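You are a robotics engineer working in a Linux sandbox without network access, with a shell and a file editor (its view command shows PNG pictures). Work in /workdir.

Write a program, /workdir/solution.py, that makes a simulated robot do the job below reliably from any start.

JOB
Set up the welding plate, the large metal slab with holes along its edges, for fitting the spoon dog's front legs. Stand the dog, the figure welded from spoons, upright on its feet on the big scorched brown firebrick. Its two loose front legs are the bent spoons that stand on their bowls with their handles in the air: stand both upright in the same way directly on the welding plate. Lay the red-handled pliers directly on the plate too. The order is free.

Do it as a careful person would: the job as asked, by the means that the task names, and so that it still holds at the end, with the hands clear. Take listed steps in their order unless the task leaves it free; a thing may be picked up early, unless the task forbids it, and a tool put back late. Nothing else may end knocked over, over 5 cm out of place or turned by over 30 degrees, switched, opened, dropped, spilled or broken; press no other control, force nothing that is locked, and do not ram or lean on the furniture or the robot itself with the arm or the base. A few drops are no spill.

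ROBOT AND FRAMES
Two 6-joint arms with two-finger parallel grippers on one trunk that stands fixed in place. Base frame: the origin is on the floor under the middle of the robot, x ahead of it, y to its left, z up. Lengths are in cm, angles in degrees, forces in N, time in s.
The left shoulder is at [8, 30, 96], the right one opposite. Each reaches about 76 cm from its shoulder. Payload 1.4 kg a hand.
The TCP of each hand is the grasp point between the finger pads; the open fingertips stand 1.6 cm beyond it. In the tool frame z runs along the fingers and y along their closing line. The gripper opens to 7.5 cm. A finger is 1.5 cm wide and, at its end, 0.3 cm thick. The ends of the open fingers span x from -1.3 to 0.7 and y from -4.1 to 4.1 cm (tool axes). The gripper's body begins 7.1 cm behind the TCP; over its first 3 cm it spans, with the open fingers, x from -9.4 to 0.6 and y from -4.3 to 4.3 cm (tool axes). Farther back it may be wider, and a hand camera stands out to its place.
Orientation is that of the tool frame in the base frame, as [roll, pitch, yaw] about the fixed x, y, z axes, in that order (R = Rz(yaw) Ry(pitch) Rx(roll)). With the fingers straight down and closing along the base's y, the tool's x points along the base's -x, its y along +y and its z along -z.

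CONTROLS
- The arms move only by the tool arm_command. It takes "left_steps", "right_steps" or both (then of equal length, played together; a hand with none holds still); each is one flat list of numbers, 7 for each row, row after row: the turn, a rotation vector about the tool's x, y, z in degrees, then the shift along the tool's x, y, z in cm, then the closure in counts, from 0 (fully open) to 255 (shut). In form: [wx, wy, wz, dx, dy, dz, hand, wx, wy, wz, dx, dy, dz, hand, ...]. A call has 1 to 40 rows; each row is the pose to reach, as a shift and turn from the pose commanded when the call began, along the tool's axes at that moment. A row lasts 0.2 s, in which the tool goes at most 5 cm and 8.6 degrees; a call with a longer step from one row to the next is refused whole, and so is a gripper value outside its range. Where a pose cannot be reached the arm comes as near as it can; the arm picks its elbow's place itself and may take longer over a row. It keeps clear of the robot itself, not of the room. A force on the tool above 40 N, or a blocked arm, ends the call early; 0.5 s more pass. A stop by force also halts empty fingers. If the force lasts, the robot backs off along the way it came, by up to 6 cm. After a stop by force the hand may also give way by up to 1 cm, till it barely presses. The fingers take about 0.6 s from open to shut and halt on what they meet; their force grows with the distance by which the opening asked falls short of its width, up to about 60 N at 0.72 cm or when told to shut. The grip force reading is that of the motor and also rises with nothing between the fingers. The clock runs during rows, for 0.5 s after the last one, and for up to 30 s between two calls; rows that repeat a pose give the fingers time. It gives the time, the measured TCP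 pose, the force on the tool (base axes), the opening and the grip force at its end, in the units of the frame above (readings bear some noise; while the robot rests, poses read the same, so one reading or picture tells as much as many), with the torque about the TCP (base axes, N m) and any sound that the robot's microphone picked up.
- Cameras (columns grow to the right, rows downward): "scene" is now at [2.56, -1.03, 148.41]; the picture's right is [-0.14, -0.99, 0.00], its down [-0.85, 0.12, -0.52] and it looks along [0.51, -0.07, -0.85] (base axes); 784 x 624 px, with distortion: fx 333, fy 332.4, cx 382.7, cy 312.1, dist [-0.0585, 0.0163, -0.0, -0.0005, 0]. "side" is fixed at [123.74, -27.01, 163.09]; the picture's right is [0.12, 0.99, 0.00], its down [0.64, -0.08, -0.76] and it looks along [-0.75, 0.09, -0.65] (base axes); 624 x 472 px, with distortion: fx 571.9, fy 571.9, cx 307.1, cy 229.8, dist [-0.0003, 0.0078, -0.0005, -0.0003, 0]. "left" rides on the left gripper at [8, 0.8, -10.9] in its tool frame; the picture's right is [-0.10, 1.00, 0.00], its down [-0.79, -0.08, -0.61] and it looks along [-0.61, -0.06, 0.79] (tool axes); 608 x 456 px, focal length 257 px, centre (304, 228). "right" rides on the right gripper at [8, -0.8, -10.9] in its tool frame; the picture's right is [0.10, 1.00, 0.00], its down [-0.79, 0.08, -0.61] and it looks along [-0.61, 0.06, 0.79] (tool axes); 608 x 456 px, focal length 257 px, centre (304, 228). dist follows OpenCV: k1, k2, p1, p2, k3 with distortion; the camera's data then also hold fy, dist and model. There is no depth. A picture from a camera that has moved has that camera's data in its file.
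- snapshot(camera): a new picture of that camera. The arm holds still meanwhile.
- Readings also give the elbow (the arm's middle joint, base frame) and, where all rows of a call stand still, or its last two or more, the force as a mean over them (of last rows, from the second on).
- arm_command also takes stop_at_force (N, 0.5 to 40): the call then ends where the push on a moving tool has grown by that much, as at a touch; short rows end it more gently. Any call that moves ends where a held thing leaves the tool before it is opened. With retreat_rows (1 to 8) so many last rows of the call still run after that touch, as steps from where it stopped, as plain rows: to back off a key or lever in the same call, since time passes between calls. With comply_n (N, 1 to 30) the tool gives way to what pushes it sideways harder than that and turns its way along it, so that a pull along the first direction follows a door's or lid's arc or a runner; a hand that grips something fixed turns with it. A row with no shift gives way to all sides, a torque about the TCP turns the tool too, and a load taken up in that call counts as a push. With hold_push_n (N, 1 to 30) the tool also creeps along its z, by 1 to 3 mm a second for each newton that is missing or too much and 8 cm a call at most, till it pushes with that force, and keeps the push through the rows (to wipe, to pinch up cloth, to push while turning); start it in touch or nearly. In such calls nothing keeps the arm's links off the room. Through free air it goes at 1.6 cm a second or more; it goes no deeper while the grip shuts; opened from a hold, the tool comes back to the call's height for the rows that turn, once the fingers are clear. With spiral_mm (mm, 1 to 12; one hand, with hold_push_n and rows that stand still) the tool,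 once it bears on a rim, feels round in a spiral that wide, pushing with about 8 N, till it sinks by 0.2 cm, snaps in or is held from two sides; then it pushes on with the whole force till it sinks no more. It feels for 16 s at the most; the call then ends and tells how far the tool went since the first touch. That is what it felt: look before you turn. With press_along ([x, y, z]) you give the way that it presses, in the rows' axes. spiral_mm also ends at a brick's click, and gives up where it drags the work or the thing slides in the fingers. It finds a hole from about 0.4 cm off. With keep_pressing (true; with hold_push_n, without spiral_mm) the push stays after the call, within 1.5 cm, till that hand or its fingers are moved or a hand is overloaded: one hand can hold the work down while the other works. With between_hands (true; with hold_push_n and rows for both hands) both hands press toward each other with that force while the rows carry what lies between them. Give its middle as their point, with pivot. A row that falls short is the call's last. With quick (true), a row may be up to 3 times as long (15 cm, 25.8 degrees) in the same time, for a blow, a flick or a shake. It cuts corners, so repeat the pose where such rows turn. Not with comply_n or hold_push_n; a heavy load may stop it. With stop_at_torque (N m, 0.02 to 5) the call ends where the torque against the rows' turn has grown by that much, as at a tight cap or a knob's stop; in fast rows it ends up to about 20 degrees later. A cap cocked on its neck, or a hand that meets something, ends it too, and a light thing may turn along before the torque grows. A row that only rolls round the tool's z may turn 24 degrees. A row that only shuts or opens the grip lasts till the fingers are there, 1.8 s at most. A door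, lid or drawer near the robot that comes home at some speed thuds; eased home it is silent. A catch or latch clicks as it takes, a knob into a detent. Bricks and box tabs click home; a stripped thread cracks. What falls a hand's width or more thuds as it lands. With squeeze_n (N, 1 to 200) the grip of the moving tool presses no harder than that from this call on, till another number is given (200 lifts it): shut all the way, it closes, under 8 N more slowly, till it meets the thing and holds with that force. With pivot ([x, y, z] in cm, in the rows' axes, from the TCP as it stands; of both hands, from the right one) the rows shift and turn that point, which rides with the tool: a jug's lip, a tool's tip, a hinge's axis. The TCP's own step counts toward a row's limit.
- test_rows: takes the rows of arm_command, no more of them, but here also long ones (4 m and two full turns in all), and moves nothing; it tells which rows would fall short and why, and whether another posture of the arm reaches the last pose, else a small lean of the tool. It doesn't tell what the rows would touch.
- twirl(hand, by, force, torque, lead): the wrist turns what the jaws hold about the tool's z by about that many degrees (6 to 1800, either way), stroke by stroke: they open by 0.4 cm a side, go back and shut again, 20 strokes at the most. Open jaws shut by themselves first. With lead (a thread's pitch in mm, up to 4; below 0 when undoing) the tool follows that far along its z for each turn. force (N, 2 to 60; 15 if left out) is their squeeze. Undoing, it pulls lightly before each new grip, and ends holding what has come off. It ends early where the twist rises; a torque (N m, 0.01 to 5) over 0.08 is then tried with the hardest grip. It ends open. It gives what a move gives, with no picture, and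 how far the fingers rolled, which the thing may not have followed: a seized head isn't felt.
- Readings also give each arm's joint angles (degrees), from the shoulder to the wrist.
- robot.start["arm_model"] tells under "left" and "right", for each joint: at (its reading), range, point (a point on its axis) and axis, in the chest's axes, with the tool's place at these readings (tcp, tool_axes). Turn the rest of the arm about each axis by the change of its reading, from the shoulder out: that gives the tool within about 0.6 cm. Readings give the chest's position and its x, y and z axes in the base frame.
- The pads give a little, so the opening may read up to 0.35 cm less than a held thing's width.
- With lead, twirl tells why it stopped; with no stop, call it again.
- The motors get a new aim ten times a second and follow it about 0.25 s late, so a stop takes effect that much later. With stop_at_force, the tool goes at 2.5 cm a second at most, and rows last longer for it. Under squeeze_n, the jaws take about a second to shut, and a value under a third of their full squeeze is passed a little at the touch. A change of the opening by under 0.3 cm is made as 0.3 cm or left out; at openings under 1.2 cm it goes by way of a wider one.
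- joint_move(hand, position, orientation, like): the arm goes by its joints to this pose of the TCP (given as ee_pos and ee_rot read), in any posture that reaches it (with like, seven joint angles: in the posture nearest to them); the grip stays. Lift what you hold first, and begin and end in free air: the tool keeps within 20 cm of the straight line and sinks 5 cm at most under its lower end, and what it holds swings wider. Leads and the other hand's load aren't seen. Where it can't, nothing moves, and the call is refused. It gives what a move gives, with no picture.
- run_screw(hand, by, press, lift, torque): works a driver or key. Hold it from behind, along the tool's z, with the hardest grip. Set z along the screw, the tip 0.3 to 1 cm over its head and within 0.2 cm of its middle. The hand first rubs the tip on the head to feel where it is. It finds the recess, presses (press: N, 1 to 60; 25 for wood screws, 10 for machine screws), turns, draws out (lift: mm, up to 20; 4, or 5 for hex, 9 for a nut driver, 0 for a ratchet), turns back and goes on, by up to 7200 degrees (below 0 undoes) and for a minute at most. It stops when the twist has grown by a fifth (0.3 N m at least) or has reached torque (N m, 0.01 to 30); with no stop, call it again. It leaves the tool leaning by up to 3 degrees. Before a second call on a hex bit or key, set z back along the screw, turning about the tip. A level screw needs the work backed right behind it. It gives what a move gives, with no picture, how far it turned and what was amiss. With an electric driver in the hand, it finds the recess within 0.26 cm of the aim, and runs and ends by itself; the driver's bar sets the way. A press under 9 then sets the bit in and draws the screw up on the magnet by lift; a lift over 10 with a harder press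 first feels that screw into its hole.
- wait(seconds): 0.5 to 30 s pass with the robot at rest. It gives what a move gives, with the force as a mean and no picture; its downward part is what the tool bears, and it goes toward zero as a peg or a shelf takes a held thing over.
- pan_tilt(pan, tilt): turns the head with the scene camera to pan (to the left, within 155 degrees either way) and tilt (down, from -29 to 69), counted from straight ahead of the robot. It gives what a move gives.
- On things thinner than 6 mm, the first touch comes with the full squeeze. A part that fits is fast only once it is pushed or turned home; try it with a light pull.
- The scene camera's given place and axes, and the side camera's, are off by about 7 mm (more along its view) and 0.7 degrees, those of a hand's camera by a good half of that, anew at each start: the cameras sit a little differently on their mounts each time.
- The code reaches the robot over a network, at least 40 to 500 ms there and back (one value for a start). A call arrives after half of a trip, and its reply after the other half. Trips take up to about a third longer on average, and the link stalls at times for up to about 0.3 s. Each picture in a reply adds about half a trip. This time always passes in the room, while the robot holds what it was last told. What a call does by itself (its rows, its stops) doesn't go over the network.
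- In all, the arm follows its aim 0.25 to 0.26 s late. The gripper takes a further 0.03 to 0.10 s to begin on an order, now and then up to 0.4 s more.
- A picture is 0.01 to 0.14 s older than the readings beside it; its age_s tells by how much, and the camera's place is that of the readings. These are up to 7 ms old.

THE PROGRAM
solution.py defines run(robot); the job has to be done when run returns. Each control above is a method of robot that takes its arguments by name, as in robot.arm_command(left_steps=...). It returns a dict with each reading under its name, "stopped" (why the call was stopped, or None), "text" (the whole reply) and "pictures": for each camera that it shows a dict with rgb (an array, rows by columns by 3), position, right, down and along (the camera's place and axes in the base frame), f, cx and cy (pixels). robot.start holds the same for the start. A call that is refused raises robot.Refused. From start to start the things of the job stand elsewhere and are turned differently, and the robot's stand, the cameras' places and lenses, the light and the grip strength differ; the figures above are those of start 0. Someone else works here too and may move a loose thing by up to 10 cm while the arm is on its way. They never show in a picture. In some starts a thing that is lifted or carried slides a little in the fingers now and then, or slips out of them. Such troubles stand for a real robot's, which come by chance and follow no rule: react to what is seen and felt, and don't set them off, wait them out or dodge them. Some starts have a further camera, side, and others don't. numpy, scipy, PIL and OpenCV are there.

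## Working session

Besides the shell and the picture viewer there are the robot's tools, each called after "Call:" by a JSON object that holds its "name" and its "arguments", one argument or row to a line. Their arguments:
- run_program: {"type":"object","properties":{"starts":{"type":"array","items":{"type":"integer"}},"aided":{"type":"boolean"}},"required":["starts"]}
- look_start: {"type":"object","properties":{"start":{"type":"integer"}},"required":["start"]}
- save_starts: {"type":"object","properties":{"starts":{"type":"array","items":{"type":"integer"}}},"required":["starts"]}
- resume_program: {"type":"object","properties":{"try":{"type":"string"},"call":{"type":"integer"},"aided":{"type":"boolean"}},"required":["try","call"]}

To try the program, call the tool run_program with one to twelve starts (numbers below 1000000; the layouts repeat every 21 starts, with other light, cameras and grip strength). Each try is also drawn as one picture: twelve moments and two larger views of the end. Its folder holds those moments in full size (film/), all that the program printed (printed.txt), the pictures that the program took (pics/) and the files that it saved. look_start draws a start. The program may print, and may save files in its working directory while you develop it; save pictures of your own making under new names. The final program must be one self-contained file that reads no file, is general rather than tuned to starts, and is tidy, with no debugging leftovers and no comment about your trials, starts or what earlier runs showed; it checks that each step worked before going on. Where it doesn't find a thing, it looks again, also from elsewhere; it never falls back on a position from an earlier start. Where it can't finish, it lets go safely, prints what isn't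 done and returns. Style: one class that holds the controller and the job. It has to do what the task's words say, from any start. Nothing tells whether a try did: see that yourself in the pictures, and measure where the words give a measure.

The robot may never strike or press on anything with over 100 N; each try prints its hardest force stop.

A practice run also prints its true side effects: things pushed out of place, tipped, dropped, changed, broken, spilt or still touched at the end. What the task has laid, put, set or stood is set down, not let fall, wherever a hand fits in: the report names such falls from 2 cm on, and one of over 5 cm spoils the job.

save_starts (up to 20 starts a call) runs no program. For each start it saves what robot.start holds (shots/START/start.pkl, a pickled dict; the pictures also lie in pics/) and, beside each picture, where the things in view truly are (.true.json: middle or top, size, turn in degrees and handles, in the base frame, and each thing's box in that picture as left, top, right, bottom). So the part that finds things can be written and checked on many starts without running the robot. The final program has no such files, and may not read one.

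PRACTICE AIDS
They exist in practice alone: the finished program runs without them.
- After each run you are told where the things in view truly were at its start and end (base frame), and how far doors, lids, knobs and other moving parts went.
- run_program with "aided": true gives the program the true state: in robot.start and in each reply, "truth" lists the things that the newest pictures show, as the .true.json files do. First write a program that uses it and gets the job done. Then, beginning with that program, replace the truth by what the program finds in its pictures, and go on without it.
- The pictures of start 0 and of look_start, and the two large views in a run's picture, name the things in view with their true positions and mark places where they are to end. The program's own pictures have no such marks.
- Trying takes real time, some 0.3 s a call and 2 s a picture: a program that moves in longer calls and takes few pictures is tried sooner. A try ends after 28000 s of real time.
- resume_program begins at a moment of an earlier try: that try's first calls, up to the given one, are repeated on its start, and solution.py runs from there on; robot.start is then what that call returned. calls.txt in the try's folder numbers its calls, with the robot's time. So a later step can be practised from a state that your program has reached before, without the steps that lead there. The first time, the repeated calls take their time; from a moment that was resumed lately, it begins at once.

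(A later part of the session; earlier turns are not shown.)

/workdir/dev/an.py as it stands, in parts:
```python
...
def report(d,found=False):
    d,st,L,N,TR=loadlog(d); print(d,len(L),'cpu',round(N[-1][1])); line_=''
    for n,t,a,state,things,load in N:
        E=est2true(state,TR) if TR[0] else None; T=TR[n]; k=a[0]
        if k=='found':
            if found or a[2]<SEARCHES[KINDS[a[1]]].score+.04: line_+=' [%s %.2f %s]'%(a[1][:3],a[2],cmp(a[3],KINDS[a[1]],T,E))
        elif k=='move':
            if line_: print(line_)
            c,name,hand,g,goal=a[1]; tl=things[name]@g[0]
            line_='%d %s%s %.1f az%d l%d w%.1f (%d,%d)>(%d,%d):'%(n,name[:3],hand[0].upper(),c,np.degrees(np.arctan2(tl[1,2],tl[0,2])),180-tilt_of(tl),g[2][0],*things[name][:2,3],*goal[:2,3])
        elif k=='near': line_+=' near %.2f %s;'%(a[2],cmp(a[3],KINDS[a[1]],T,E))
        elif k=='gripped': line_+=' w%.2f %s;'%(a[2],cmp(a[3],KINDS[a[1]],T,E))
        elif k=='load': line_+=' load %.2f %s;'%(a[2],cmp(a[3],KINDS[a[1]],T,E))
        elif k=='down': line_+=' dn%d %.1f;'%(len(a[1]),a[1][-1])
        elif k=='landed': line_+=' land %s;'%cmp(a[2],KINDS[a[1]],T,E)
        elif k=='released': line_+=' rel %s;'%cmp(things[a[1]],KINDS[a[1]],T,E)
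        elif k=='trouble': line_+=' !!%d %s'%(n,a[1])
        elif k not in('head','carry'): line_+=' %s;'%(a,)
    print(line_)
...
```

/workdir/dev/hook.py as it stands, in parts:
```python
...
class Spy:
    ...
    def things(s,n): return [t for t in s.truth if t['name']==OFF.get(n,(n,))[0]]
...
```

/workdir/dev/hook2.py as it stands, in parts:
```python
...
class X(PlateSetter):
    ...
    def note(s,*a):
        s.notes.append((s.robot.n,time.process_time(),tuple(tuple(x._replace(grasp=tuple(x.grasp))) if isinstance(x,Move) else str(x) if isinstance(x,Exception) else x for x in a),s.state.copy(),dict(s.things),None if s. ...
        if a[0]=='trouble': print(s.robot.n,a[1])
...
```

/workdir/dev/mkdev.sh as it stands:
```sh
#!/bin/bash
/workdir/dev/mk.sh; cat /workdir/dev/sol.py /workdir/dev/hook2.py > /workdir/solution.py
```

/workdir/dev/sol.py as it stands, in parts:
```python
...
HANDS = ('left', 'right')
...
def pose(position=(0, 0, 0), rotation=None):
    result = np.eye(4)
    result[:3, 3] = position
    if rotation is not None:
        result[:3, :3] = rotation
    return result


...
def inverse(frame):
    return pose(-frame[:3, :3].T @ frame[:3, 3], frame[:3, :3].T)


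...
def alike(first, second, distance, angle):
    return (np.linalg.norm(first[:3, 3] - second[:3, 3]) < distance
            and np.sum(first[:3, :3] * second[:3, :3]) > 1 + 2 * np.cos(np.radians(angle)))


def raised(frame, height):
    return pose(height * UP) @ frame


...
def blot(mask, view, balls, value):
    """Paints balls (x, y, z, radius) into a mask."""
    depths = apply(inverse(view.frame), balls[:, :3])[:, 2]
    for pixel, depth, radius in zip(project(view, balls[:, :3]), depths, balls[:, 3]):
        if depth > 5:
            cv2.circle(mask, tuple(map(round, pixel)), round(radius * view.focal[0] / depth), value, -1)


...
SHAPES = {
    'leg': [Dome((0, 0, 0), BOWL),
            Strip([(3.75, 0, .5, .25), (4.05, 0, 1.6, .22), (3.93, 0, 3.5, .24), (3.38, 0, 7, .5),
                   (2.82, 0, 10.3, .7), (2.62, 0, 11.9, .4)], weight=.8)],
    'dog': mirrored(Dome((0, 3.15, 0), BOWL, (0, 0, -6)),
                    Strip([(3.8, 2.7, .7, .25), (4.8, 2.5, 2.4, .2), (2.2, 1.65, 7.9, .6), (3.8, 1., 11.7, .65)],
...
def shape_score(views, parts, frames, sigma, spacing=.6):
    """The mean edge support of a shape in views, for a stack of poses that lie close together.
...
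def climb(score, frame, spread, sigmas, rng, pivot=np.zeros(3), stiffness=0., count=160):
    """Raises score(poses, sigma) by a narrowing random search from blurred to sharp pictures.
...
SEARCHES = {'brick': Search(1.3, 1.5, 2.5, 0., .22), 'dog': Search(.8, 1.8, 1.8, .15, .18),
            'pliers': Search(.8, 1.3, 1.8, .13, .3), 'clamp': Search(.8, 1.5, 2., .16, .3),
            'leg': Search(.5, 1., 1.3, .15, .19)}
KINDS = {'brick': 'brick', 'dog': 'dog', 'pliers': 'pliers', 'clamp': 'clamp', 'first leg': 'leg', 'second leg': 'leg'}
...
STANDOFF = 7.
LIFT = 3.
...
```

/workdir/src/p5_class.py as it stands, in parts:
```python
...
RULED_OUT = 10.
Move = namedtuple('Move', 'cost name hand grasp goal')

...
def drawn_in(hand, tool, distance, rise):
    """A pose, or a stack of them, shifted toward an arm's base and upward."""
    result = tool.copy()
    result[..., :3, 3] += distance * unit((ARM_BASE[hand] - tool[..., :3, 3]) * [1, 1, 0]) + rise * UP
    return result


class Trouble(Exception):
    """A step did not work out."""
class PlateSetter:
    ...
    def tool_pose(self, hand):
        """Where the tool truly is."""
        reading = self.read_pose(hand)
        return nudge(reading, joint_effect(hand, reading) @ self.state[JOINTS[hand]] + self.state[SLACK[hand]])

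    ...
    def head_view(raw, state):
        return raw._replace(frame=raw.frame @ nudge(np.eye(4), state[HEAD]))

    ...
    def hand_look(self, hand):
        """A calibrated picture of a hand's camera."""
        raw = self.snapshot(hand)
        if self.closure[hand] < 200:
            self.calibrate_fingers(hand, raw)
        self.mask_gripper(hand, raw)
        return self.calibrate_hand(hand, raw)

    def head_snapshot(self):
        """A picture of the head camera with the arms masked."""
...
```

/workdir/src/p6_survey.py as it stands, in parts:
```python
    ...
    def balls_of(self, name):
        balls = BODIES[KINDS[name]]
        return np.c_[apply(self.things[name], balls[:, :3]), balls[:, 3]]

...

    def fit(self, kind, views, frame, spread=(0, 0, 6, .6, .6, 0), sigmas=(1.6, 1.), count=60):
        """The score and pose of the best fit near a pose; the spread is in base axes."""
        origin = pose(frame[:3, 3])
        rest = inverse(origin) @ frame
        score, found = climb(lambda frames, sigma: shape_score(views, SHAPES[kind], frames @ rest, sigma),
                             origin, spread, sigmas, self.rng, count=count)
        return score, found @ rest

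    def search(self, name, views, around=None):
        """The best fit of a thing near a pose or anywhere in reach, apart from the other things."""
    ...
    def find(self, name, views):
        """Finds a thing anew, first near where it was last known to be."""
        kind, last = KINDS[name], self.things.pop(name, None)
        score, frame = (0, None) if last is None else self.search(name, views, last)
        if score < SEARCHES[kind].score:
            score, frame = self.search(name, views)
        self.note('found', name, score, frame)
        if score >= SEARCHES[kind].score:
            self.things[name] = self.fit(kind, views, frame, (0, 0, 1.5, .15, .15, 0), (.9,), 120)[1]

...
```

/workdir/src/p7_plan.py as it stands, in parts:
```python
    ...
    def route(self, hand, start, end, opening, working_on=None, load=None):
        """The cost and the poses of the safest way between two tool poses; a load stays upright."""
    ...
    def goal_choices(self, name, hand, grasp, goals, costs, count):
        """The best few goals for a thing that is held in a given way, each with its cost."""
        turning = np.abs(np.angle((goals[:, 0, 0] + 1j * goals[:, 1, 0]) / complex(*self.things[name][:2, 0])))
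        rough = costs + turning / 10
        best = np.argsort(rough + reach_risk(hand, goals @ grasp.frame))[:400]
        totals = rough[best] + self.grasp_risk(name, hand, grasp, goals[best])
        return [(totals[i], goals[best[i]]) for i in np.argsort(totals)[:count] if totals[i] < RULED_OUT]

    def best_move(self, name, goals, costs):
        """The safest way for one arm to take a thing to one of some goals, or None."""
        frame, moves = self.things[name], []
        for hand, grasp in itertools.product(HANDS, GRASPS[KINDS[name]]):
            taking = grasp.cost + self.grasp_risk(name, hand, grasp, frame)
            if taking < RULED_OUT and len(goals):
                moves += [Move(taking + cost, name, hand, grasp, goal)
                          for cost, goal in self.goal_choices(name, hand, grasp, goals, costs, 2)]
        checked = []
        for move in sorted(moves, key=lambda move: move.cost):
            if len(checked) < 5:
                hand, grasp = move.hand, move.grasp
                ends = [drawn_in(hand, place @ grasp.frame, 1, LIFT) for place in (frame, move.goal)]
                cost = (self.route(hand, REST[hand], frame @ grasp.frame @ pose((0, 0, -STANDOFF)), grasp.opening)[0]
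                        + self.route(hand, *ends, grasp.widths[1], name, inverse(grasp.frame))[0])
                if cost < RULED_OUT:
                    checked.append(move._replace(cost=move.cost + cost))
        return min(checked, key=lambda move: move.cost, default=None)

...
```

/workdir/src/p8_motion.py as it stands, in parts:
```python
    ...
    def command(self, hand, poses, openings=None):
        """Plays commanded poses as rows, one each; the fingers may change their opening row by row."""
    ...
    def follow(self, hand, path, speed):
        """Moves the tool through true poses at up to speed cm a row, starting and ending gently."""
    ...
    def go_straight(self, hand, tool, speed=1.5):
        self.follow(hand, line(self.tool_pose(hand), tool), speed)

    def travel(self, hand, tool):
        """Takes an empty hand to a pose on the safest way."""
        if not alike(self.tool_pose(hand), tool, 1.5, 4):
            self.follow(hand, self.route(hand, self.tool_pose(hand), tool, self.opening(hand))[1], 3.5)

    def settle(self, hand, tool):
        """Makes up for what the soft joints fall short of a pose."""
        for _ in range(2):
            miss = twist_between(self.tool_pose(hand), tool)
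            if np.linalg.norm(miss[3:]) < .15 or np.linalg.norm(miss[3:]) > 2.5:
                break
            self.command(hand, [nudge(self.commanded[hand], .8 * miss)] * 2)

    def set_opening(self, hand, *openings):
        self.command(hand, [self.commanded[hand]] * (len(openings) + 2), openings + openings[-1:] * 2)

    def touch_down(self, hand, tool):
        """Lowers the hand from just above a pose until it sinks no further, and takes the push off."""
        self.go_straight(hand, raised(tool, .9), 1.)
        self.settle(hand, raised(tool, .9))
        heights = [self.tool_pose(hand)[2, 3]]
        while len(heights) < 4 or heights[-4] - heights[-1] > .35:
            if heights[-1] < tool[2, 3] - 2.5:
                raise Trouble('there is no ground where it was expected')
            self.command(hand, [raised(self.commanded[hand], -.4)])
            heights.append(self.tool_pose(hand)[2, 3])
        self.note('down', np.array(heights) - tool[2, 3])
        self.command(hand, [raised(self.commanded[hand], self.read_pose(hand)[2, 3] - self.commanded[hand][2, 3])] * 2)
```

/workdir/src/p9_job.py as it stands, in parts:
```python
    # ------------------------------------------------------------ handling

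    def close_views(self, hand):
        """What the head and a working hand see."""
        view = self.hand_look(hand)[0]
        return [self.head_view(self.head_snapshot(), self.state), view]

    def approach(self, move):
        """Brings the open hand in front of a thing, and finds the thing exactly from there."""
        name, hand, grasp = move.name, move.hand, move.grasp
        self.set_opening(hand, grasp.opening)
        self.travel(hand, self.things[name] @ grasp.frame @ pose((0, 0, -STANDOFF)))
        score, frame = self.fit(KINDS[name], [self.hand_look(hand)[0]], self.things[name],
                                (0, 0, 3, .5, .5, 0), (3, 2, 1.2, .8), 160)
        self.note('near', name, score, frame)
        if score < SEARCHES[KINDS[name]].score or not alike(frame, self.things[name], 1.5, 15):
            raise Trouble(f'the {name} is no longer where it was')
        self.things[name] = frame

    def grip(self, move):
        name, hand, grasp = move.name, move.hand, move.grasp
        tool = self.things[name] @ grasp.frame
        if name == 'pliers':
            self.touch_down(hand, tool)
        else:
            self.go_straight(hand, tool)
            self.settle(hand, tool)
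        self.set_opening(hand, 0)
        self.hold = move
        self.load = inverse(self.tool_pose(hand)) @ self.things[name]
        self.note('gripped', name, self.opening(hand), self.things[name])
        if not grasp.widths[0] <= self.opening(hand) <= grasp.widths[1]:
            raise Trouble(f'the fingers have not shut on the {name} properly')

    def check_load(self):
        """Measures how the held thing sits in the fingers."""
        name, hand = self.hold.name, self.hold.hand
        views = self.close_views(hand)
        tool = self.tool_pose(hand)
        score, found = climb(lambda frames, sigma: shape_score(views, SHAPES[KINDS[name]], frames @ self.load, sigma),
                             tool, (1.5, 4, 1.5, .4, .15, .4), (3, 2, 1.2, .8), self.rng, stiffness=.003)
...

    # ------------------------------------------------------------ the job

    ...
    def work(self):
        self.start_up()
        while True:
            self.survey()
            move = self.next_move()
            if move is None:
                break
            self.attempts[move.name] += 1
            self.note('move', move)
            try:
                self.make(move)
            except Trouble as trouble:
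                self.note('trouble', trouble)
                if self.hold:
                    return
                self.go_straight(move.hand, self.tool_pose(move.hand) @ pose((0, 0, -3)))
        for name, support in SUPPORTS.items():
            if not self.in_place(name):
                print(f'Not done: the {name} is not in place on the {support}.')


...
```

View /workdir/dev/v.png

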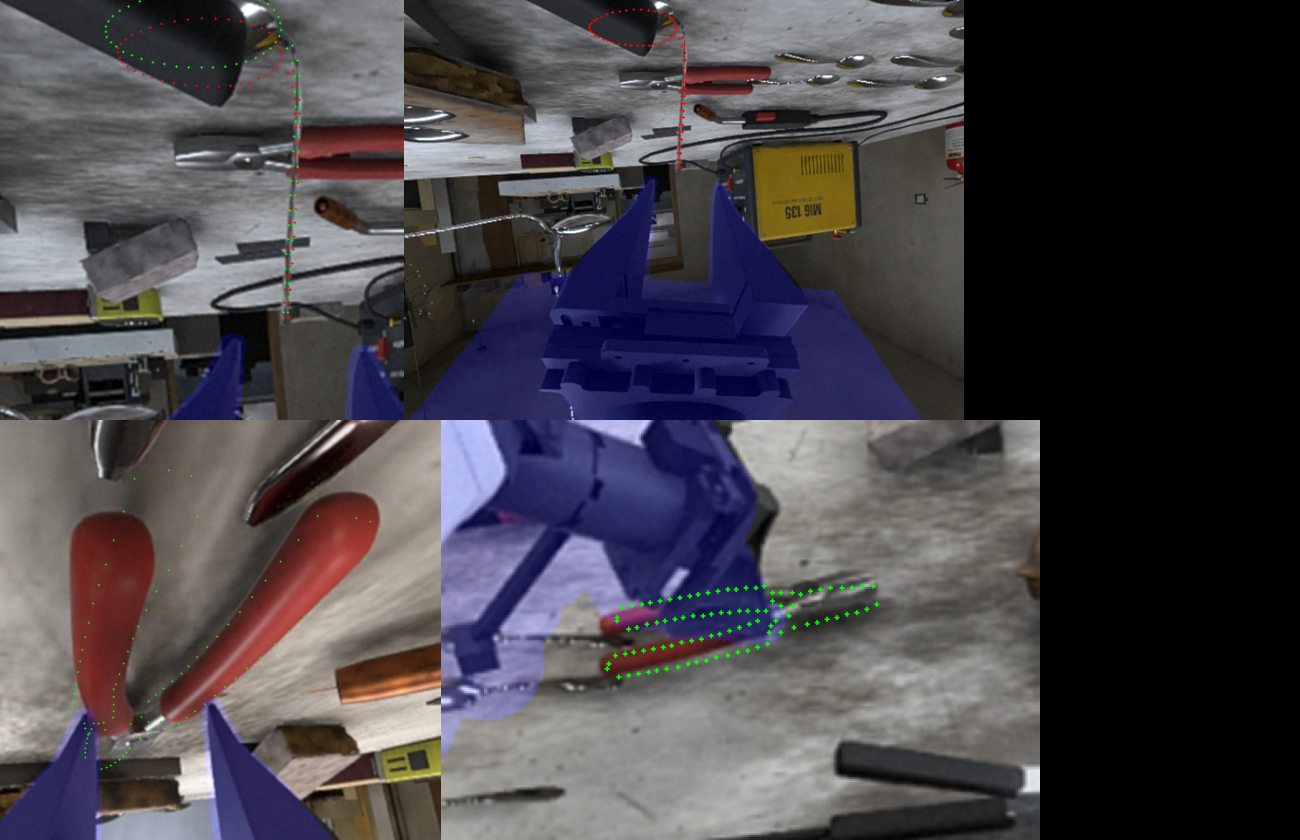

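```bash
cd /workdir; python3 - <<'E'
def sub(f,a,b):
    s=open(f).read(); assert a in s,(f,a); open(f,'w').write(s.replace(a,b,1))
sub('src/p5_class.py',"Move = namedtuple('Move', 'cost name hand grasp goal')","Move = namedtuple('Move', 'cost name hand grasp goal goals costs')")
sub('src/p7_plan.py',"Move(taking + cost, name, hand, grasp, goal)","Move(taking + cost, name, hand, grasp, goal, goals, costs)")
sub('src/p6_survey.py','''sigmas=(1.6, 1.), count=60):
        """The score and pose of the best fit near a pose; the spread is in base axes."""''','''sigmas=(1.6, 1.), count=60, stiffness=0.):
        """The score and pose of the best fit near a pose; the spread is in base axes."""''')
sub('src/p6_survey.py','origin, spread, sigmas, self.rng, count=count)','origin, spread, sigmas, self.rng, stiffness=stiffness, count=count)')
sub('src/p6_survey.py','''        if score < SEARCHES[kind].score:
            score, frame = self.search(name, views)
        self.note('found', name, score, frame)
        if score >= SEARCHES[kind].score:
''','''        needed = SEARCHES[kind].score * (.7 if frame is not None and alike(frame, last, 1.2, 10) else 1)
        if score < needed:
            needed = SEARCHES[kind].score
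            score, frame = self.search(name, views)
        self.note('found', name, score, frame)
        if score >= needed:
''')
sub('src/p8_motion.py','''        while len(heights) < 4 or heights[-4] - heights[-1] > .35:
            if heights[-1] < tool[2, 3] - 2.5:
                raise Trouble('there is no ground where it was expected')
            self.command(hand, [raised(self.commanded[hand], -.4)])
            heights.append(self.tool_pose(hand)[2, 3])
''','''        while heights[-1] > tool[2, 3] - 2:
            self.command(hand, [raised(self.commanded[hand], -.4)])
            heights.append(self.tool_pose(hand)[2, 3])
            steps = 3 if heights[-1] < tool[2, 3] + .5 else 6
            if len(heights) > steps and heights[-1 - steps] - heights[-1] < .12 * steps:
                break
''')
s=open('src/p9_job.py').read()
a=s.index("    # ------------------------------------------------------------ the job")
s='''    # ------------------------------------------------------------ handling

    def close_views(self):
        """What the head and both hands see, with the clamp hidden since it may stand in front."""
        views = [self.hand_look(hand)[0] for hand in HANDS]
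        views.insert(0, self.head_view(self.head_snapshot(), self.state))
        if 'clamp' in self.things:
            for view in views:
                blot(view.hidden, view, self.balls_of('clamp'), 1)
        return views

    def approach(self, move):
        """Brings the open hand in front of a thing, and finds the thing exactly from there."""
        name, hand, grasp = move.name, move.hand, move.grasp
        self.set_opening(hand, grasp.opening)
        self.travel(hand, self.things[name] @ grasp.frame @ pose((0, 0, -STANDOFF)))
        score, frame = self.fit(KINDS[name], self.close_views(), self.things[name],
                                (0, 0, 3, .5, .5, 0), (2.5, 1.5, 1., .8), 120, .005)
        self.note('near', name, score, frame)
        if score < SEARCHES[KINDS[name]].score * .85 or not alike(frame, self.things[name], 1.5, 15):
            raise Trouble(f'the {name} is no longer where it was')
        self.things[name] = frame

    def grip(self, move):
        name, hand, grasp = move.name, move.hand, move.grasp
        tool = self.things[name] @ grasp.frame
        if name == 'pliers':
            self.touch_down(hand, tool)
        else:
            self.go_straight(hand, tool)
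            self.settle(hand, tool)
        self.hold = move
        self.set_opening(hand, *np.arange(grasp.opening - .7, grasp.widths[0], -.7), 0)
        self.load = inverse(self.tool_pose(hand)) @ self.things[name]
        self.note('gripped', name, self.opening(hand), self.things[name])
        if not self.holding():
            raise Trouble(f'the fingers have not shut on the {name} properly')

    def holding(self):
        """Whether the shut fingers stand as far apart as the held thing is wide."""
        least, most = self.hold.grasp.widths
        return least <= self.opening(self.hold.hand) <= most

    def lift(self):
        hand = self.hold.hand
        above = drawn_in(hand, self.tool_pose(hand), 1, LIFT)
        self.go_straight(hand, raised(above, .5), 1.)
        self.settle(hand, above)

    def check_load(self, views):
        """Measures how the held thing sits in the fingers."""
        name, tool = self.hold.name, self.tool_pose(self.hold.hand)
        if not self.holding():
            raise Trouble(f'the {name} has slipped out of the fingers')
        if name == 'pliers':
            score, found = self.fit(name, views, tool @ self.load, (0, 0, 8, .6, .6, .4), (4, 2.5, 1.5, 1.), 160, .003)
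        else:
            score, found = climb(lambda frames, sigma: shape_score(views, SHAPES[KINDS[name]], frames @ self.load, sigma),
                                 tool, (1.5, 4, 1.5, .4, .15, .4), (3, 2, 1.2, .8), self.rng, stiffness=.003)
            found = found @ self.load
        self.note('load', name, score, found)
        if score >= SEARCHES[KINDS[name]].score * .7:
            self.load = inverse(tool) @ found

    def route_with_load(self, goal):
        name, hand = self.hold.name, self.hold.hand
        return self.route(hand, self.tool_pose(hand), drawn_in(hand, goal @ inverse(self.load), 1, LIFT),
                          self.opening(hand), name, self.load)

    def goal_for_load(self):
        """The best of the move's goals for the thing as it really sits in the fingers."""
        move = self.hold
        choices = self.goal_choices(move.name, move.hand, move.grasp._replace(frame=inverse(self.load)),
                                    move.goals, move.costs, 6)
        cost, goal = min(((cost + self.route_with_load(goal)[0], goal) for cost, goal in choices),
                         key=lambda entry: entry[0], default=(np.inf, None))
        self.note('goal', cost, goal)
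        if cost >= 2 * RULED_OUT:
            raise Trouble(f'the {move.name} cannot be set down as it is held')
        return goal

    def carry(self, goal):
        """Takes the held thing to just above a pose."""
        path = self.route_with_load(goal)[1]
        self.follow(self.hold.hand, path, 2.)
        self.settle(self.hold.hand, path[-1])

    def set_down(self, goal):
        """Stands the held thing at a pose and lets go of it."""
        name, hand = self.hold.name, self.hold.hand
        self.touch_down(hand, goal @ inverse(self.load))
        self.things[name] = goal
        self.note('landed', name, self.tool_pose(hand) @ self.load)
        if name == 'dog':
            self.set_opening(hand, .7)
            self.command(hand, [pose(.5 * goal[:3, 0]) @ self.commanded[hand]] * 2)
        self.let_go()
        self.note('released', name)

    def let_go(self):
        hand, opening = self.hold.hand, self.hold.grasp.opening
        self.set_opening(hand, *np.arange(max(self.opening(hand), .7) + .5, opening, .35), opening)
        self.hold = None

    def back_off(self, hand, distance):
        self.go_straight(hand, self.tool_pose(hand) @ pose((0, 0, -distance)))

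    def make(self, move):
        self.approach(move)
        self.grip(move)
        self.lift()
        self.check_load(self.close_views())
        goal = self.goal_for_load()
        self.carry(goal)
        self.check_load(self.close_views())
        self.set_down(goal)
        self.back_off(move.hand, STANDOFF)

    def recover(self, move):
        """Ends a move that went wrong: what is still held goes back to where it was taken from."""
        if self.hold and self.holding():
            self.carry(self.things[move.name])
            self.set_down(self.things[move.name])
        elif self.hold:
            self.let_go()
        self.back_off(move.hand, 4)

'''+s[a:]
s=s.replace('''                if self.hold:
                    return
                self.go_straight(move.hand, self.tool_pose(move.hand) @ pose((0, 0, -3)))
''','''                self.recover(move)
''')
open('src/p9_job.py','w').write(s)
sub('dev/hook2.py','tuple(x._replace(grasp=tuple(x.grasp)))','tuple(x._replace(grasp=tuple(x.grasp)))[:5]')
sub('dev/an.py',"not in('head','carry')","not in('head','carry','goal')")
sub('dev/an.py',"        elif k=='down'","        elif k=='goal': line_+=' g%.1f%s;'%(a[1],'' if a[2] is None else '(%d,%d)'%tuple(a[2][:2,3]))\n        elif k=='down'")
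E
dev/mkdev.sh; python3 -c "import solution"
```

```text
(no output)
```

Call:
{"name": "run_program", "arguments": {
  "starts": [0,1,3,4,5,6],
  "aided": true
}}

```text
start 0: the program ran to its end; ended at 247 s after 119 calls; force stops 0; side effects: none; picture: runs/013_start0/film.png
truly, at the start (base frame, cm): spoon dog middle [58.6, -27.2, 96.2], turned -152.0 degrees; scorched firebrick middle [56.9, -8.2, 88.5], turned -90.0 degrees; bent spoon leg middle [50.6, 11.9, 91.1], turned 98.0 degrees; welding plate middle [53.8, -30.3, 86.0], turned -90.0 degrees; bent spoon leg middle [46.5, 23.5, 91.1], turned -89.0 degrees; pliers middle [58.2, 18.9, 85.8], turned -90.0 degrees; teaspoon middle [46.5, 36.0, 85.4], turned -90.0 degrees; teaspoon middle [54.9, 33.5, 85.4], turned -93.0 degrees; spoon handle middle [49.1, 47.5, 85.4], turned to 0.0 degrees (shut 0.0, open 90.0); teaspoon middle [59.7, 33.0, 85.4], turned -86.0 degrees; spoon handle middle [54.2, 46.5, 85.4], turned to 0.0 degrees (shut 0.0, open 90.0); earth clamp middle [41.3, 4.6, 86.2], turned -90.0 degrees; earth clamp lever middle [41.3, 5.0, 89.8], turned to -1.0 degrees (shut 0.0, open 22.0); top bench drawer middle [58.0, 25.2, 71.5], slid to 0.0 (shut 0.0, open 38.0); spoon handle middle [59.8, 46.5, 85.4], turned to 0.0 degrees (shut 0.0, open 90.0); steel shim middle [43.6, -6.0, 87.3], turned -98.0 degrees
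truly, at the end (base frame, cm): spoon dog middle [60.4, -4.2, 99.1], turned -107.0 degrees; scorched firebrick middle [56.9, -8.2, 88.5], turned -90.0 degrees; bent spoon leg middle [50.6, 11.9, 91.1], turned 98.0 degrees; welding plate middle [53.8, -30.3, 86.0], turned -90.0 degrees; bent spoon leg middle [49.3, -27.2, 93.1], turned -120.0 degrees; pliers middle [58.2, 18.9, 85.8], turned -90.0 degrees; teaspoon middle [46.5, 36.0, 85.4], turned -90.0 degrees; spoon handle middle [49.1, 47.5, 85.4], turned to 0.0 degrees (shut 0.0, open 90.0); teaspoon middle [54.9, 33.5, 85.4], turned -93.0 degrees; spoon handle middle [54.2, 46.5, 85.4], turned to 0.0 degrees (shut 0.0, open 90.0); steel shim middle [43.6, -6.0, 87.3], turned -98.0 degrees; spoon handle offcut middle [45.4, -5.5, 87.5], turned -112.0 degrees; white firebrick middle [58.9, -56.1, 88.4], turned -90.0 degrees; teaspoon middle [59.7, 33.0, 85.4], turned -86.0 degrees; tablespoon middle [49.0, 58.4, 85.5], turned -89.0 degrees; spoon handle middle [59.8, 46.5, 85.4], turned to 0.0 degrees (shut 0.0, open 90.0)
truly, parts that move: spoon handle turns from 0 (shut) to 90 (open) degrees: 0 at the start, 0 to 0 on the way, 0 at the end; spoon handle turns from 0 (shut) to 90 (open) degrees: 0 at the start, 0 to 0 on the way, 0 at the end; earth clamp lever turns from 0 (shut) to 22 (open) degrees: -1 at the start, -1 to -1 on the way, -1 at the end; top bench drawer slides from 0 (shut) to 380 (open) mm: 0 at the start, 0 to 0 on the way, 0 at the end; spoon handle turns from 0 (shut) to 90 (open) degrees: 0 at the start, 0 to 0 on the way, 0 at the end; torch trigger slides from 0 (shut) to 5 (open) mm: -0 at the start, -0 to -0 on the way, -0 at the end; spoon handle turns from 0 (shut) to 90 (open)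 degrees: 0 at the start, 0 to 0 on the way, 0 at the end
(hand, self.tool_pose(hand), tool, self.opening(hand))[1], 3.5)
    ~~~~~~~~~~~^^^^^^^^^^^^^^^^^^^^^^^^^^^^^^^^^^^^^^^^^^^^^^^^^^^^^^^^^^^^^^^^^^^^^^^^^^^^^^^^
  File "solution.py", line 1158, in follow
    self.command(hand, [nudge(knots[i], twists[i] * (place - i)) for i, place in zip(starts, places)])
    ~~~~~~~~~~~~^^^^^^^^^^^^^^^^^^^^^^^^^^^^^^^^^^^^^^^^^^^^^^^^^^^^^^^^^^^^^^^^^^^^^^^^^^^^^^^^^^^^^^
  File "solution.py", line 1146, in command
    raise Trouble(f"the {hand} arm stopped: {self.readings['stopped'] or 'out of reach'}")
<run_path>.Trouble: the right arm stopped: out of reach

start 1: the program ran to its end; ended at 814 s after 419 calls; force stops 0; side effects: none; picture: runs/013_start1/film.png
truly, at the start (base frame, cm): spoon dog middle [58.6, -32.2, 96.2], turned -152.0 degrees; scorched firebrick middle [56.9, -13.2, 88.5], turned -90.0 degrees; bent spoon leg middle [51.9, 5.4, 91.1], turned 99.0 degrees; welding plate middle [53.8, -35.3, 86.0], turned -90.0 degrees; bent spoon leg middle [50.3, 15.8, 91.1], turned -156.0 degrees; pliers middle [58.2, 13.9, 85.8], turned -90.0 degrees; teaspoon middle [46.5, 31.0, 85.4], turned -90.0 degrees; teaspoon middle [54.9, 28.5, 85.4], turned -93.0 degrees; spoon handle middle [49.1, 42.5, 85.4], turned to 0.0 degrees (shut 0.0, open 90.0); spoon handle middle [54.2, 41.5, 85.4], turned to 0.0 degrees (shut 0.0, open 90.0); teaspoon middle [59.7, 28.0, 85.4], turned -86.0 degrees; steel shim middle [43.6, -11.0, 87.3], turned -98.0 degrees; spoon handle middle [59.8, 41.5, 85.4], turned to 0.0 degrees (shut 0.0, open 90.0); spoon handle offcut middle [45.4, -10.5, 87.5], turned -112.0 degrees; tablespoon middle [49.0, 53.4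, 85.5], turned -89.0 degrees; top bench drawer middle [58.0, 20.2, 71.5], slid to 0.0 (shut 0.0, open 38.0)
truly, at the end (base frame, cm): spoon dog middle [60.2, -9.0, 99.1], turned -117.0 degrees; scorched firebrick middle [56.9, -13.2, 88.5], turned -90.0 degrees; bent spoon leg middle [60.0, -33.0, 93.1], turned 97.0 degrees; welding plate middle [53.8, -35.3, 86.0], turned -90.0 degrees; bent spoon leg middle [46.6, -40.7, 93.1], turned -153.0 degrees; pliers middle [52.4, 5.6, 85.8], turned -103.0 degrees; teaspoon middle [46.5, 31.0, 85.4], turned -90.0 degrees; spoon handle middle [49.1, 42.5, 85.4], turned to 0.0 degrees (shut 0.0, open 90.0); spoon handle middle [54.2, 41.5, 85.4], turned to 0.0 degrees (shut 0.0, open 90.0); teaspoon middle [54.9, 28.5, 85.4], turned -93.0 degrees; tablespoon middle [49.0, 53.4, 85.5], turned -89.0 degrees; teaspoon middle [59.2, 28.2, 85.4], turned -95.0 degrees; spoon handle middle [59.8, 41.5, 85.4], turned to 0.0 degrees (shut 0.0, open 90.0); tablespoon middle [54.6, 52.4, 85.5], turned -92.0 degrees; white firebrick middle [58.9, -61.1, 88.4], turned -90.0 degrees; tablespoon middle [59.4, 52.4, 85.5], turned -88.0 degrees
truly, parts that move: spoon handle turns from 0 (shut) to 90 (open) degrees: 0 at the start, 0 to 0 on the way, 0 at the end; spoon handle turns from 0 (shut) to 90 (open) degrees: 0 at the start, 0 to 0 on the way, 0 at the end; spoon handle turns from 0 (shut) to 90 (open) degrees: 0 at the start, 0 to 0 on the way, 0 at the end; top bench drawer slides from 0 (shut) to 380 (open) mm: 0 at the start, 0 to 0 on the way, 0 at the end; earth clamp lever turns from 0 (shut) to 22 (open) degrees: -1 at the start, -1 to -1 on the way, -1 at the end; torch trigger slides from 0 (shut) to 5 (open) mm: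 -0 at the start, -0 to -0 on the way, -0 at the end; spoon handle turns from 0 (shut) to 90 (open) degrees: 0 at the start, 0 to 0 on the way, 0 at the end
Not done: the pliers is not in place on the plate.

start 3: the program ran to its end; ended at 368 s after 182 calls; force stops 0; side effects: spoon dog was let fall 3 cm into its place; picture: runs/013_start3/film.png
truly, at the start (base frame, cm): spoon dog middle [58.6, -27.2, 96.2], turned -152.0 degrees; scorched firebrick middle [56.9, -8.2, 88.5], turned -90.0 degrees; bent spoon leg middle [51.0, 10.4, 91.1], turned 81.0 degrees; welding plate middle [53.8, -30.3, 86.0], turned -90.0 degrees; bent spoon leg middle [47.9, 21.7, 91.1], turned -80.0 degrees; pliers middle [58.2, 18.9, 85.8], turned -90.0 degrees; teaspoon middle [46.5, 36.0, 85.4], turned -90.0 degrees; teaspoon middle [54.9, 33.5, 85.4], turned -93.0 degrees; spoon handle middle [49.1, 47.5, 85.4], turned to 0.0 degrees (shut 0.0, open 90.0); teaspoon middle [59.7, 33.0, 85.4], turned -86.0 degrees; spoon handle middle [54.2, 46.5, 85.4], turned to 0.0 degrees (shut 0.0, open 90.0); earth clamp middle [41.3, 4.6, 86.2], turned -90.0 degrees; earth clamp lever middle [41.3, 5.0, 89.8], turned to -1.0 degrees (shut 0.0, open 22.0); top bench drawer middle [58.0, 25.2, 71.5], slid to 0.0 (shut 0.0, open 38.0); spoon handle middle [59.8, 46.5, 85.4], turned to 0.0 degrees (shut 0.0, open 90.0); steel shim middle [43.6, -6.0, 87.3], turned -98.0 degrees
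truly, at the end (base frame, cm): spoon dog middle [60.4, -4.2, 99.1], turned -134.0 degrees; scorched firebrick middle [56.9, -8.2, 88.5], turned -90.0 degrees; bent spoon leg middle [52.1, -26.0, 93.1], turned 69.0 degrees; welding plate middle [53.8, -30.3, 86.0], turned -90.0 degrees; bent spoon leg middle [45.9, -41.1, 93.1], turned -139.0 degrees; pliers middle [43.1, -20.4, 87.8], turned -90.0 degrees; teaspoon middle [46.5, 36.0, 85.4], turned -90.0 degrees; spoon handle middle [49.1, 47.5, 85.4], turned to 0.0 degrees (shut 0.0, open 90.0); teaspoon middle [54.9, 33.5, 85.4], turned -93.0 degrees; spoon handle middle [54.2, 46.5, 85.4], turned to 0.0 degrees (shut 0.0, open 90.0); white firebrick middle [58.9, -56.1, 88.4], turned -90.0 degrees; teaspoon middle [59.3, 33.1, 85.4], turned -93.0 degrees; spoon handle middle [59.8, 46.5, 85.4], turned to 0.0 degrees (shut 0.0, open 90.0); tablespoon middle [49.0, 58.4, 85.5], turned -89.0 degrees; tablespoon middle [54.6, 57.4, 85.5], turned -92.0 degrees; earth clamp lever middle [41.3, 5.0, 89.8], turned to -1.0 degrees (shut 0.0, open 22.0)
truly, parts that move: spoon handle turns from 0 (shut) to 90 (open) degrees: 0 at the start, 0 to 0 on the way, 0 at the end; spoon handle turns from 0 (shut) to 90 (open) degrees: 0 at the start, 0 to 0 on the way, 0 at the end; earth clamp lever turns from 0 (shut) to 22 (open) degrees: -1 at the start, -1.1 to -1 on the way, -1 at the end; top bench drawer slides from 0 (shut) to 380 (open) mm: 0 at the start, 0 to 0 on the way, 0 at the end; spoon handle turns from 0 (shut) to 90 (open) degrees: 0 at the start, 0 to 0 on the way, 0 at the end; torch trigger slides from 0 (shut) to 5 (open) mm: -0 at the start, -0 to -0 on the way, -0 at the end; spoon handle turns from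 0 (shut) to 90 (open) degrees: 0 at the start, 0 to 0 on the way, 0 at the end
37 the dog has slipped out of the fingers

start 4: the program ran to its end; ended at 415 s after 220 calls; force stops 0; side effects: none; picture: runs/013_start4/film.png
truly, at the start (base frame, cm): spoon dog middle [63.6, -27.2, 96.2], turned -152.0 degrees; scorched firebrick middle [61.9, -8.2, 88.5], turned -90.0 degrees; bent spoon leg middle [55.2, 12.0, 91.1], turned 48.0 degrees; welding plate middle [58.8, -30.3, 86.0], turned -90.0 degrees; bent spoon leg middle [52.7, 23.1, 91.1], turned -101.0 degrees; pliers middle [63.2, 18.9, 85.8], turned -90.0 degrees; teaspoon middle [51.5, 36.0, 85.4], turned -90.0 degrees; teaspoon middle [59.9, 33.5, 85.4], turned -93.0 degrees; spoon handle middle [54.1, 47.5, 85.4], turned to 0.0 degrees (shut 0.0, open 90.0); teaspoon middle [64.7, 33.0, 85.4], turned -86.0 degrees; spoon handle middle [59.2, 46.5, 85.4], turned to 0.0 degrees (shut 0.0, open 90.0); earth clamp middle [46.3, 4.6, 86.2], turned -90.0 degrees; earth clamp lever middle [46.3, 5.0, 89.8], turned to -1.0 degrees (shut 0.0, open 22.0); top bench drawer middle [63.0, 25.2, 71.5], slid to 0.0 (shut 0.0, open 38.0); spoon handle middle [64.8, 46.5, 85.4], turned to 0.0 degrees (shut 0.0, open 90.0); steel shim middle [48.6, -6.0, 87.3], turned -98.0 degrees
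truly, at the end (base frame, cm): spoon dog middle [67.1, -4.3, 99.1], turned -118.0 degrees; scorched firebrick middle [61.9, -8.2, 88.5], turned -90.0 degrees; bent spoon leg middle [52.2, -41.2, 93.1], turned 49.0 degrees; welding plate middle [58.8, -30.3, 86.0], turned -90.0 degrees; bent spoon leg middle [53.2, -25.3, 93.1], turned -121.0 degrees; pliers middle [45.5, -17.4, 87.8], turned -89.0 degrees; teaspoon middle [51.5, 36.0, 85.4], turned -90.0 degrees; spoon handle middle [54.1, 47.5, 85.4], turned to 0.0 degrees (shut 0.0, open 90.0); teaspoon middle [59.8, 33.6, 85.4], turned -96.0 degrees; spoon handle middle [59.2, 46.5, 85.4], turned to 0.0 degrees (shut 0.0, open 90.0); teaspoon middle [63.5, 33.3, 85.4], turned -112.0 degrees; white firebrick middle [63.9, -56.1, 88.4], turned -90.0 degrees; tablespoon middle [54.0, 58.4, 85.5], turned -89.0 degrees; spoon handle middle [64.8, 46.5, 85.4], turned to 0.0 degrees (shut 0.0, open 90.0); earth clamp lever middle [46.3, 5.0, 89.8], turned to -1.0 degrees (shut 0.0, open 22.0); tablespoon middle [59.6, 57.4, 85.5], turned -92.0 degrees
truly, parts that move: spoon handle turns from 0 (shut) to 90 (open) degrees: 0 at the start, 0 to 0 on the way, 0 at the end; spoon handle turns from 0 (shut) to 90 (open) degrees: 0 at the start, 0 to 0 on the way, 0 at the end; earth clamp lever turns from 0 (shut) to 22 (open) degrees: -1 at the start, -1 to -1 on the way, -1 at the end; top bench drawer slides from 0 (shut) to 380 (open) mm: 0 at the start, 0 to 0 on the way, 0 at the end; spoon handle turns from 0 (shut) to 90 (open) degrees: 0 at the start, 0 to 0 on the way, 0 at the end; torch trigger slides from 0 (shut) to 5 (open) mm: -0 at the start, -0 to -0 on the way, -0 at the end; spoon handle turns from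 0 (shut) to 90 (open) degrees: 0 at the start, 0 to 0 on the way, 0 at the end
173 the left arm stopped: stopped in row 6 (left hand): the held thing left the tool; the commanded pose is now the measured one

start 5: the program ran to its end; ended at 227 s after 118 calls; force stops 0; side effects: none; picture: runs/013_start5/film.png
truly, at the start (base frame, cm): spoon dog middle [58.6, -27.2, 96.2], turned -152.0 degrees; scorched firebrick middle [56.9, -8.2, 88.5], turned -90.0 degrees; bent spoon leg middle [49.8, 11.1, 91.1], turned 41.0 degrees; welding plate middle [53.8, -30.3, 86.0], turned -90.0 degrees; bent spoon leg middle [47.9, 21.7, 91.1], turned -80.0 degrees; pliers middle [58.2, 18.9, 85.8], turned -90.0 degrees; teaspoon middle [46.5, 36.0, 85.4], turned -90.0 degrees; teaspoon middle [54.9, 33.5, 85.4], turned -93.0 degrees; spoon handle middle [49.1, 47.5, 85.4], turned to 0.0 degrees (shut 0.0, open 90.0); teaspoon middle [59.7, 33.0, 85.4], turned -86.0 degrees; spoon handle middle [54.2, 46.5, 85.4], turned to 0.0 degrees (shut 0.0, open 90.0); earth clamp middle [41.3, 4.6, 86.2], turned -90.0 degrees; earth clamp lever middle [41.3, 5.0, 89.8], turned to -1.0 degrees (shut 0.0, open 22.0); top bench drawer middle [58.0, 25.2, 71.5], slid to 0.0 (shut 0.0, open 38.0); spoon handle middle [59.8, 46.5, 85.4], turned to 0.0 degrees (shut 0.0, open 90.0); steel shim middle [43.6, -6.0, 87.3], turned -98.0 degrees
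truly, at the end (base frame, cm): spoon dog middle [60.6, -4.8, 99.1], turned -108.0 degrees; scorched firebrick middle [56.9, -8.2, 88.5], turned -90.0 degrees; bent spoon leg middle [49.8, 11.1, 91.1], turned 41.0 degrees; welding plate middle [53.8, -30.3, 86.0], turned -90.0 degrees; bent spoon leg middle [50.6, -26.2, 93.1], turned -119.0 degrees; pliers middle [58.2, 18.9, 85.8], turned -90.0 degrees; teaspoon middle [46.5, 36.0, 85.4], turned -90.0 degrees; spoon handle middle [49.1, 47.5, 85.4], turned to 0.0 degrees (shut 0.0, open 90.0); teaspoon middle [54.9, 33.5, 85.4], turned -93.0 degrees; spoon handle middle [54.2, 46.5, 85.4], turned to 0.0 degrees (shut 0.0, open 90.0); steel shim middle [43.6, -6.0, 87.3], turned -98.0 degrees; spoon handle offcut middle [45.4, -5.5, 87.5], turned -112.0 degrees; teaspoon middle [59.7, 33.0, 85.4], turned -86.0 degrees; white firebrick middle [58.9, -56.1, 88.4], turned -90.0 degrees; tablespoon middle [49.0, 58.4, 85.5], turned -89.0 degrees; spoon handle middle [59.8, 46.5, 85.4], turned to 0.0 degrees (shut 0.0, open 90.0)
truly, parts that move: spoon handle turns from 0 (shut) to 90 (open) degrees: 0 at the start, 0 to 0 on the way, 0 at the end; spoon handle turns from 0 (shut) to 90 (open) degrees: 0 at the start, 0 to 0 on the way, 0 at the end; earth clamp lever turns from 0 (shut) to 22 (open) degrees: -1 at the start, -1 to -1 on the way, -1 at the end; top bench drawer slides from 0 (shut) to 380 (open) mm: 0 at the start, 0 to 0 on the way, 0 at the end; spoon handle turns from 0 (shut) to 90 (open) degrees: 0 at the start, 0 to 0 on the way, 0 at the end; torch trigger slides from 0 (shut) to 5 (open) mm: -0 at the start, -0 to -0 on the way, -0 at the end; spoon handle turns from 0 (shut) to 90 (open)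 degrees: 0 at the start, 0 to 0 on the way, 0 at the end
(hand, self.tool_pose(hand), tool, self.opening(hand))[1], 3.5)
    ~~~~~~~~~~~^^^^^^^^^^^^^^^^^^^^^^^^^^^^^^^^^^^^^^^^^^^^^^^^^^^^^^^^^^^^^^^^^^^^^^^^^^^^^^^^
  File "solution.py", line 1158, in follow
    self.command(hand, [nudge(knots[i], twists[i] * (place - i)) for i, place in zip(starts, places)])
    ~~~~~~~~~~~~^^^^^^^^^^^^^^^^^^^^^^^^^^^^^^^^^^^^^^^^^^^^^^^^^^^^^^^^^^^^^^^^^^^^^^^^^^^^^^^^^^^^^^
  File "solution.py", line 1146, in command
    raise Trouble(f"the {hand} arm stopped: {self.readings['stopped'] or 'out of reach'}")
<run_path>.Trouble: the right arm stopped: out of reach

start 6: the program ran to its end; ended at 407 s after 196 calls; force stops 0; side effects: pliers was dropped, not set down; pliers was let fall 6 cm into its place; picture: runs/013_start6/film.png
truly, at the start (base frame, cm): spoon dog middle [58.6, -22.2, 96.2], turned -152.0 degrees; scorched firebrick middle [56.9, -3.2, 88.5], turned -90.0 degrees; bent spoon leg middle [48.9, 16.6, 91.1], turned 25.0 degrees; welding plate middle [53.8, -25.3, 86.0], turned -90.0 degrees; bent spoon leg middle [46.0, 28.1, 91.1], turned 62.0 degrees; pliers middle [58.2, 23.9, 85.8], turned -90.0 degrees; teaspoon middle [46.5, 41.0, 85.4], turned -90.0 degrees; earth clamp middle [41.3, 9.6, 86.2], turned -90.0 degrees; earth clamp lever middle [41.3, 10.0, 89.8], turned to -1.0 degrees (shut 0.0, open 22.0); teaspoon middle [54.9, 38.5, 85.4], turned -93.0 degrees; spoon handle middle [49.1, 52.5, 85.4], turned to 0.0 degrees (shut 0.0, open 90.0); teaspoon middle [59.7, 38.0, 85.4], turned -86.0 degrees; steel shim middle [43.6, -1.0, 87.3], turned -98.0 degrees; spoon handle middle [54.2, 51.5, 85.4], turned to 0.0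 degrees (shut 0.0, open 90.0); top bench drawer middle [58.0, 30.2, 71.5], slid to 0.0 (shut 0.0, open 38.0); spoon handle offcut middle [45.4, -0.5, 87.5], turned -112.0 degrees
truly, at the end (base frame, cm): spoon dog middle [60.5, 0.5, 99.1], turned -110.0 degrees; scorched firebrick middle [56.9, -3.2, 88.5], turned -90.0 degrees; bent spoon leg middle [60.1, -32.1, 93.1], turned 17.0 degrees; welding plate middle [53.8, -25.3, 86.0], turned -90.0 degrees; bent spoon leg middle [46.9, -29.4, 93.1], turned 59.0 degrees; pliers middle [54.6, 19.8, 85.8], turned -63.0 degrees; teaspoon middle [46.5, 41.0, 85.4], turned -90.0 degrees; white firebrick middle [58.9, -51.1, 88.4], turned -90.0 degrees; teaspoon middle [54.9, 38.5, 85.4], turned -93.0 degrees; spoon handle middle [49.1, 52.5, 85.4], turned to 0.0 degrees (shut 0.0, open 90.0); spoon handle middle [54.2, 51.5, 85.4], turned to 0.0 degrees (shut 0.0, open 90.0); teaspoon middle [59.3, 38.1, 85.4], turned -94.0 degrees; earth clamp lever middle [41.3, 10.0, 89.8], turned to -1.0 degrees (shut 0.0, open 22.0); earth clamp middle [41.3, 9.6, 86.2], turned -90.0 degrees; spoon handle middle [59.8, 51.5, 85.4], turned to 0.0 degrees (shut 0.0, open 90.0); tablespoon middle [49.0, 63.4, 85.5], turned -89.0 degrees
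truly, parts that move: earth clamp lever turns from 0 (shut) to 22 (open) degrees: -1 at the start, -1 to -1 on the way, -1 at the end; spoon handle turns from 0 (shut) to 90 (open) degrees: 0 at the start, 0 to 0 on the way, 0 at the end; spoon handle turns from 0 (shut) to 90 (open) degrees: 0 at the start, 0 to 0 on the way, 0 at the end; top bench drawer slides from 0 (shut) to 380 (open) mm: 0 at the start, 0 to 0 on the way, 0 at the end; spoon handle turns from 0 (shut) to 90 (open) degrees: 0 at the start, 0 to 0 on the way, 0 at the end; torch trigger slides from 0 (shut) to 5 (open) mm: -0 at the start, -0 to -0 on the way, -0 at the end; spoon handle turns from 0 (shut) to 90 (open) degrees: 0 at the start, 0 to 0 on the way, 0 at the end
178 the left arm stopped: stopped in row 9 (left hand): the held thing left the tool; the commanded pose is now the measured one
Not done: the pliers is not in place on the plate.
```

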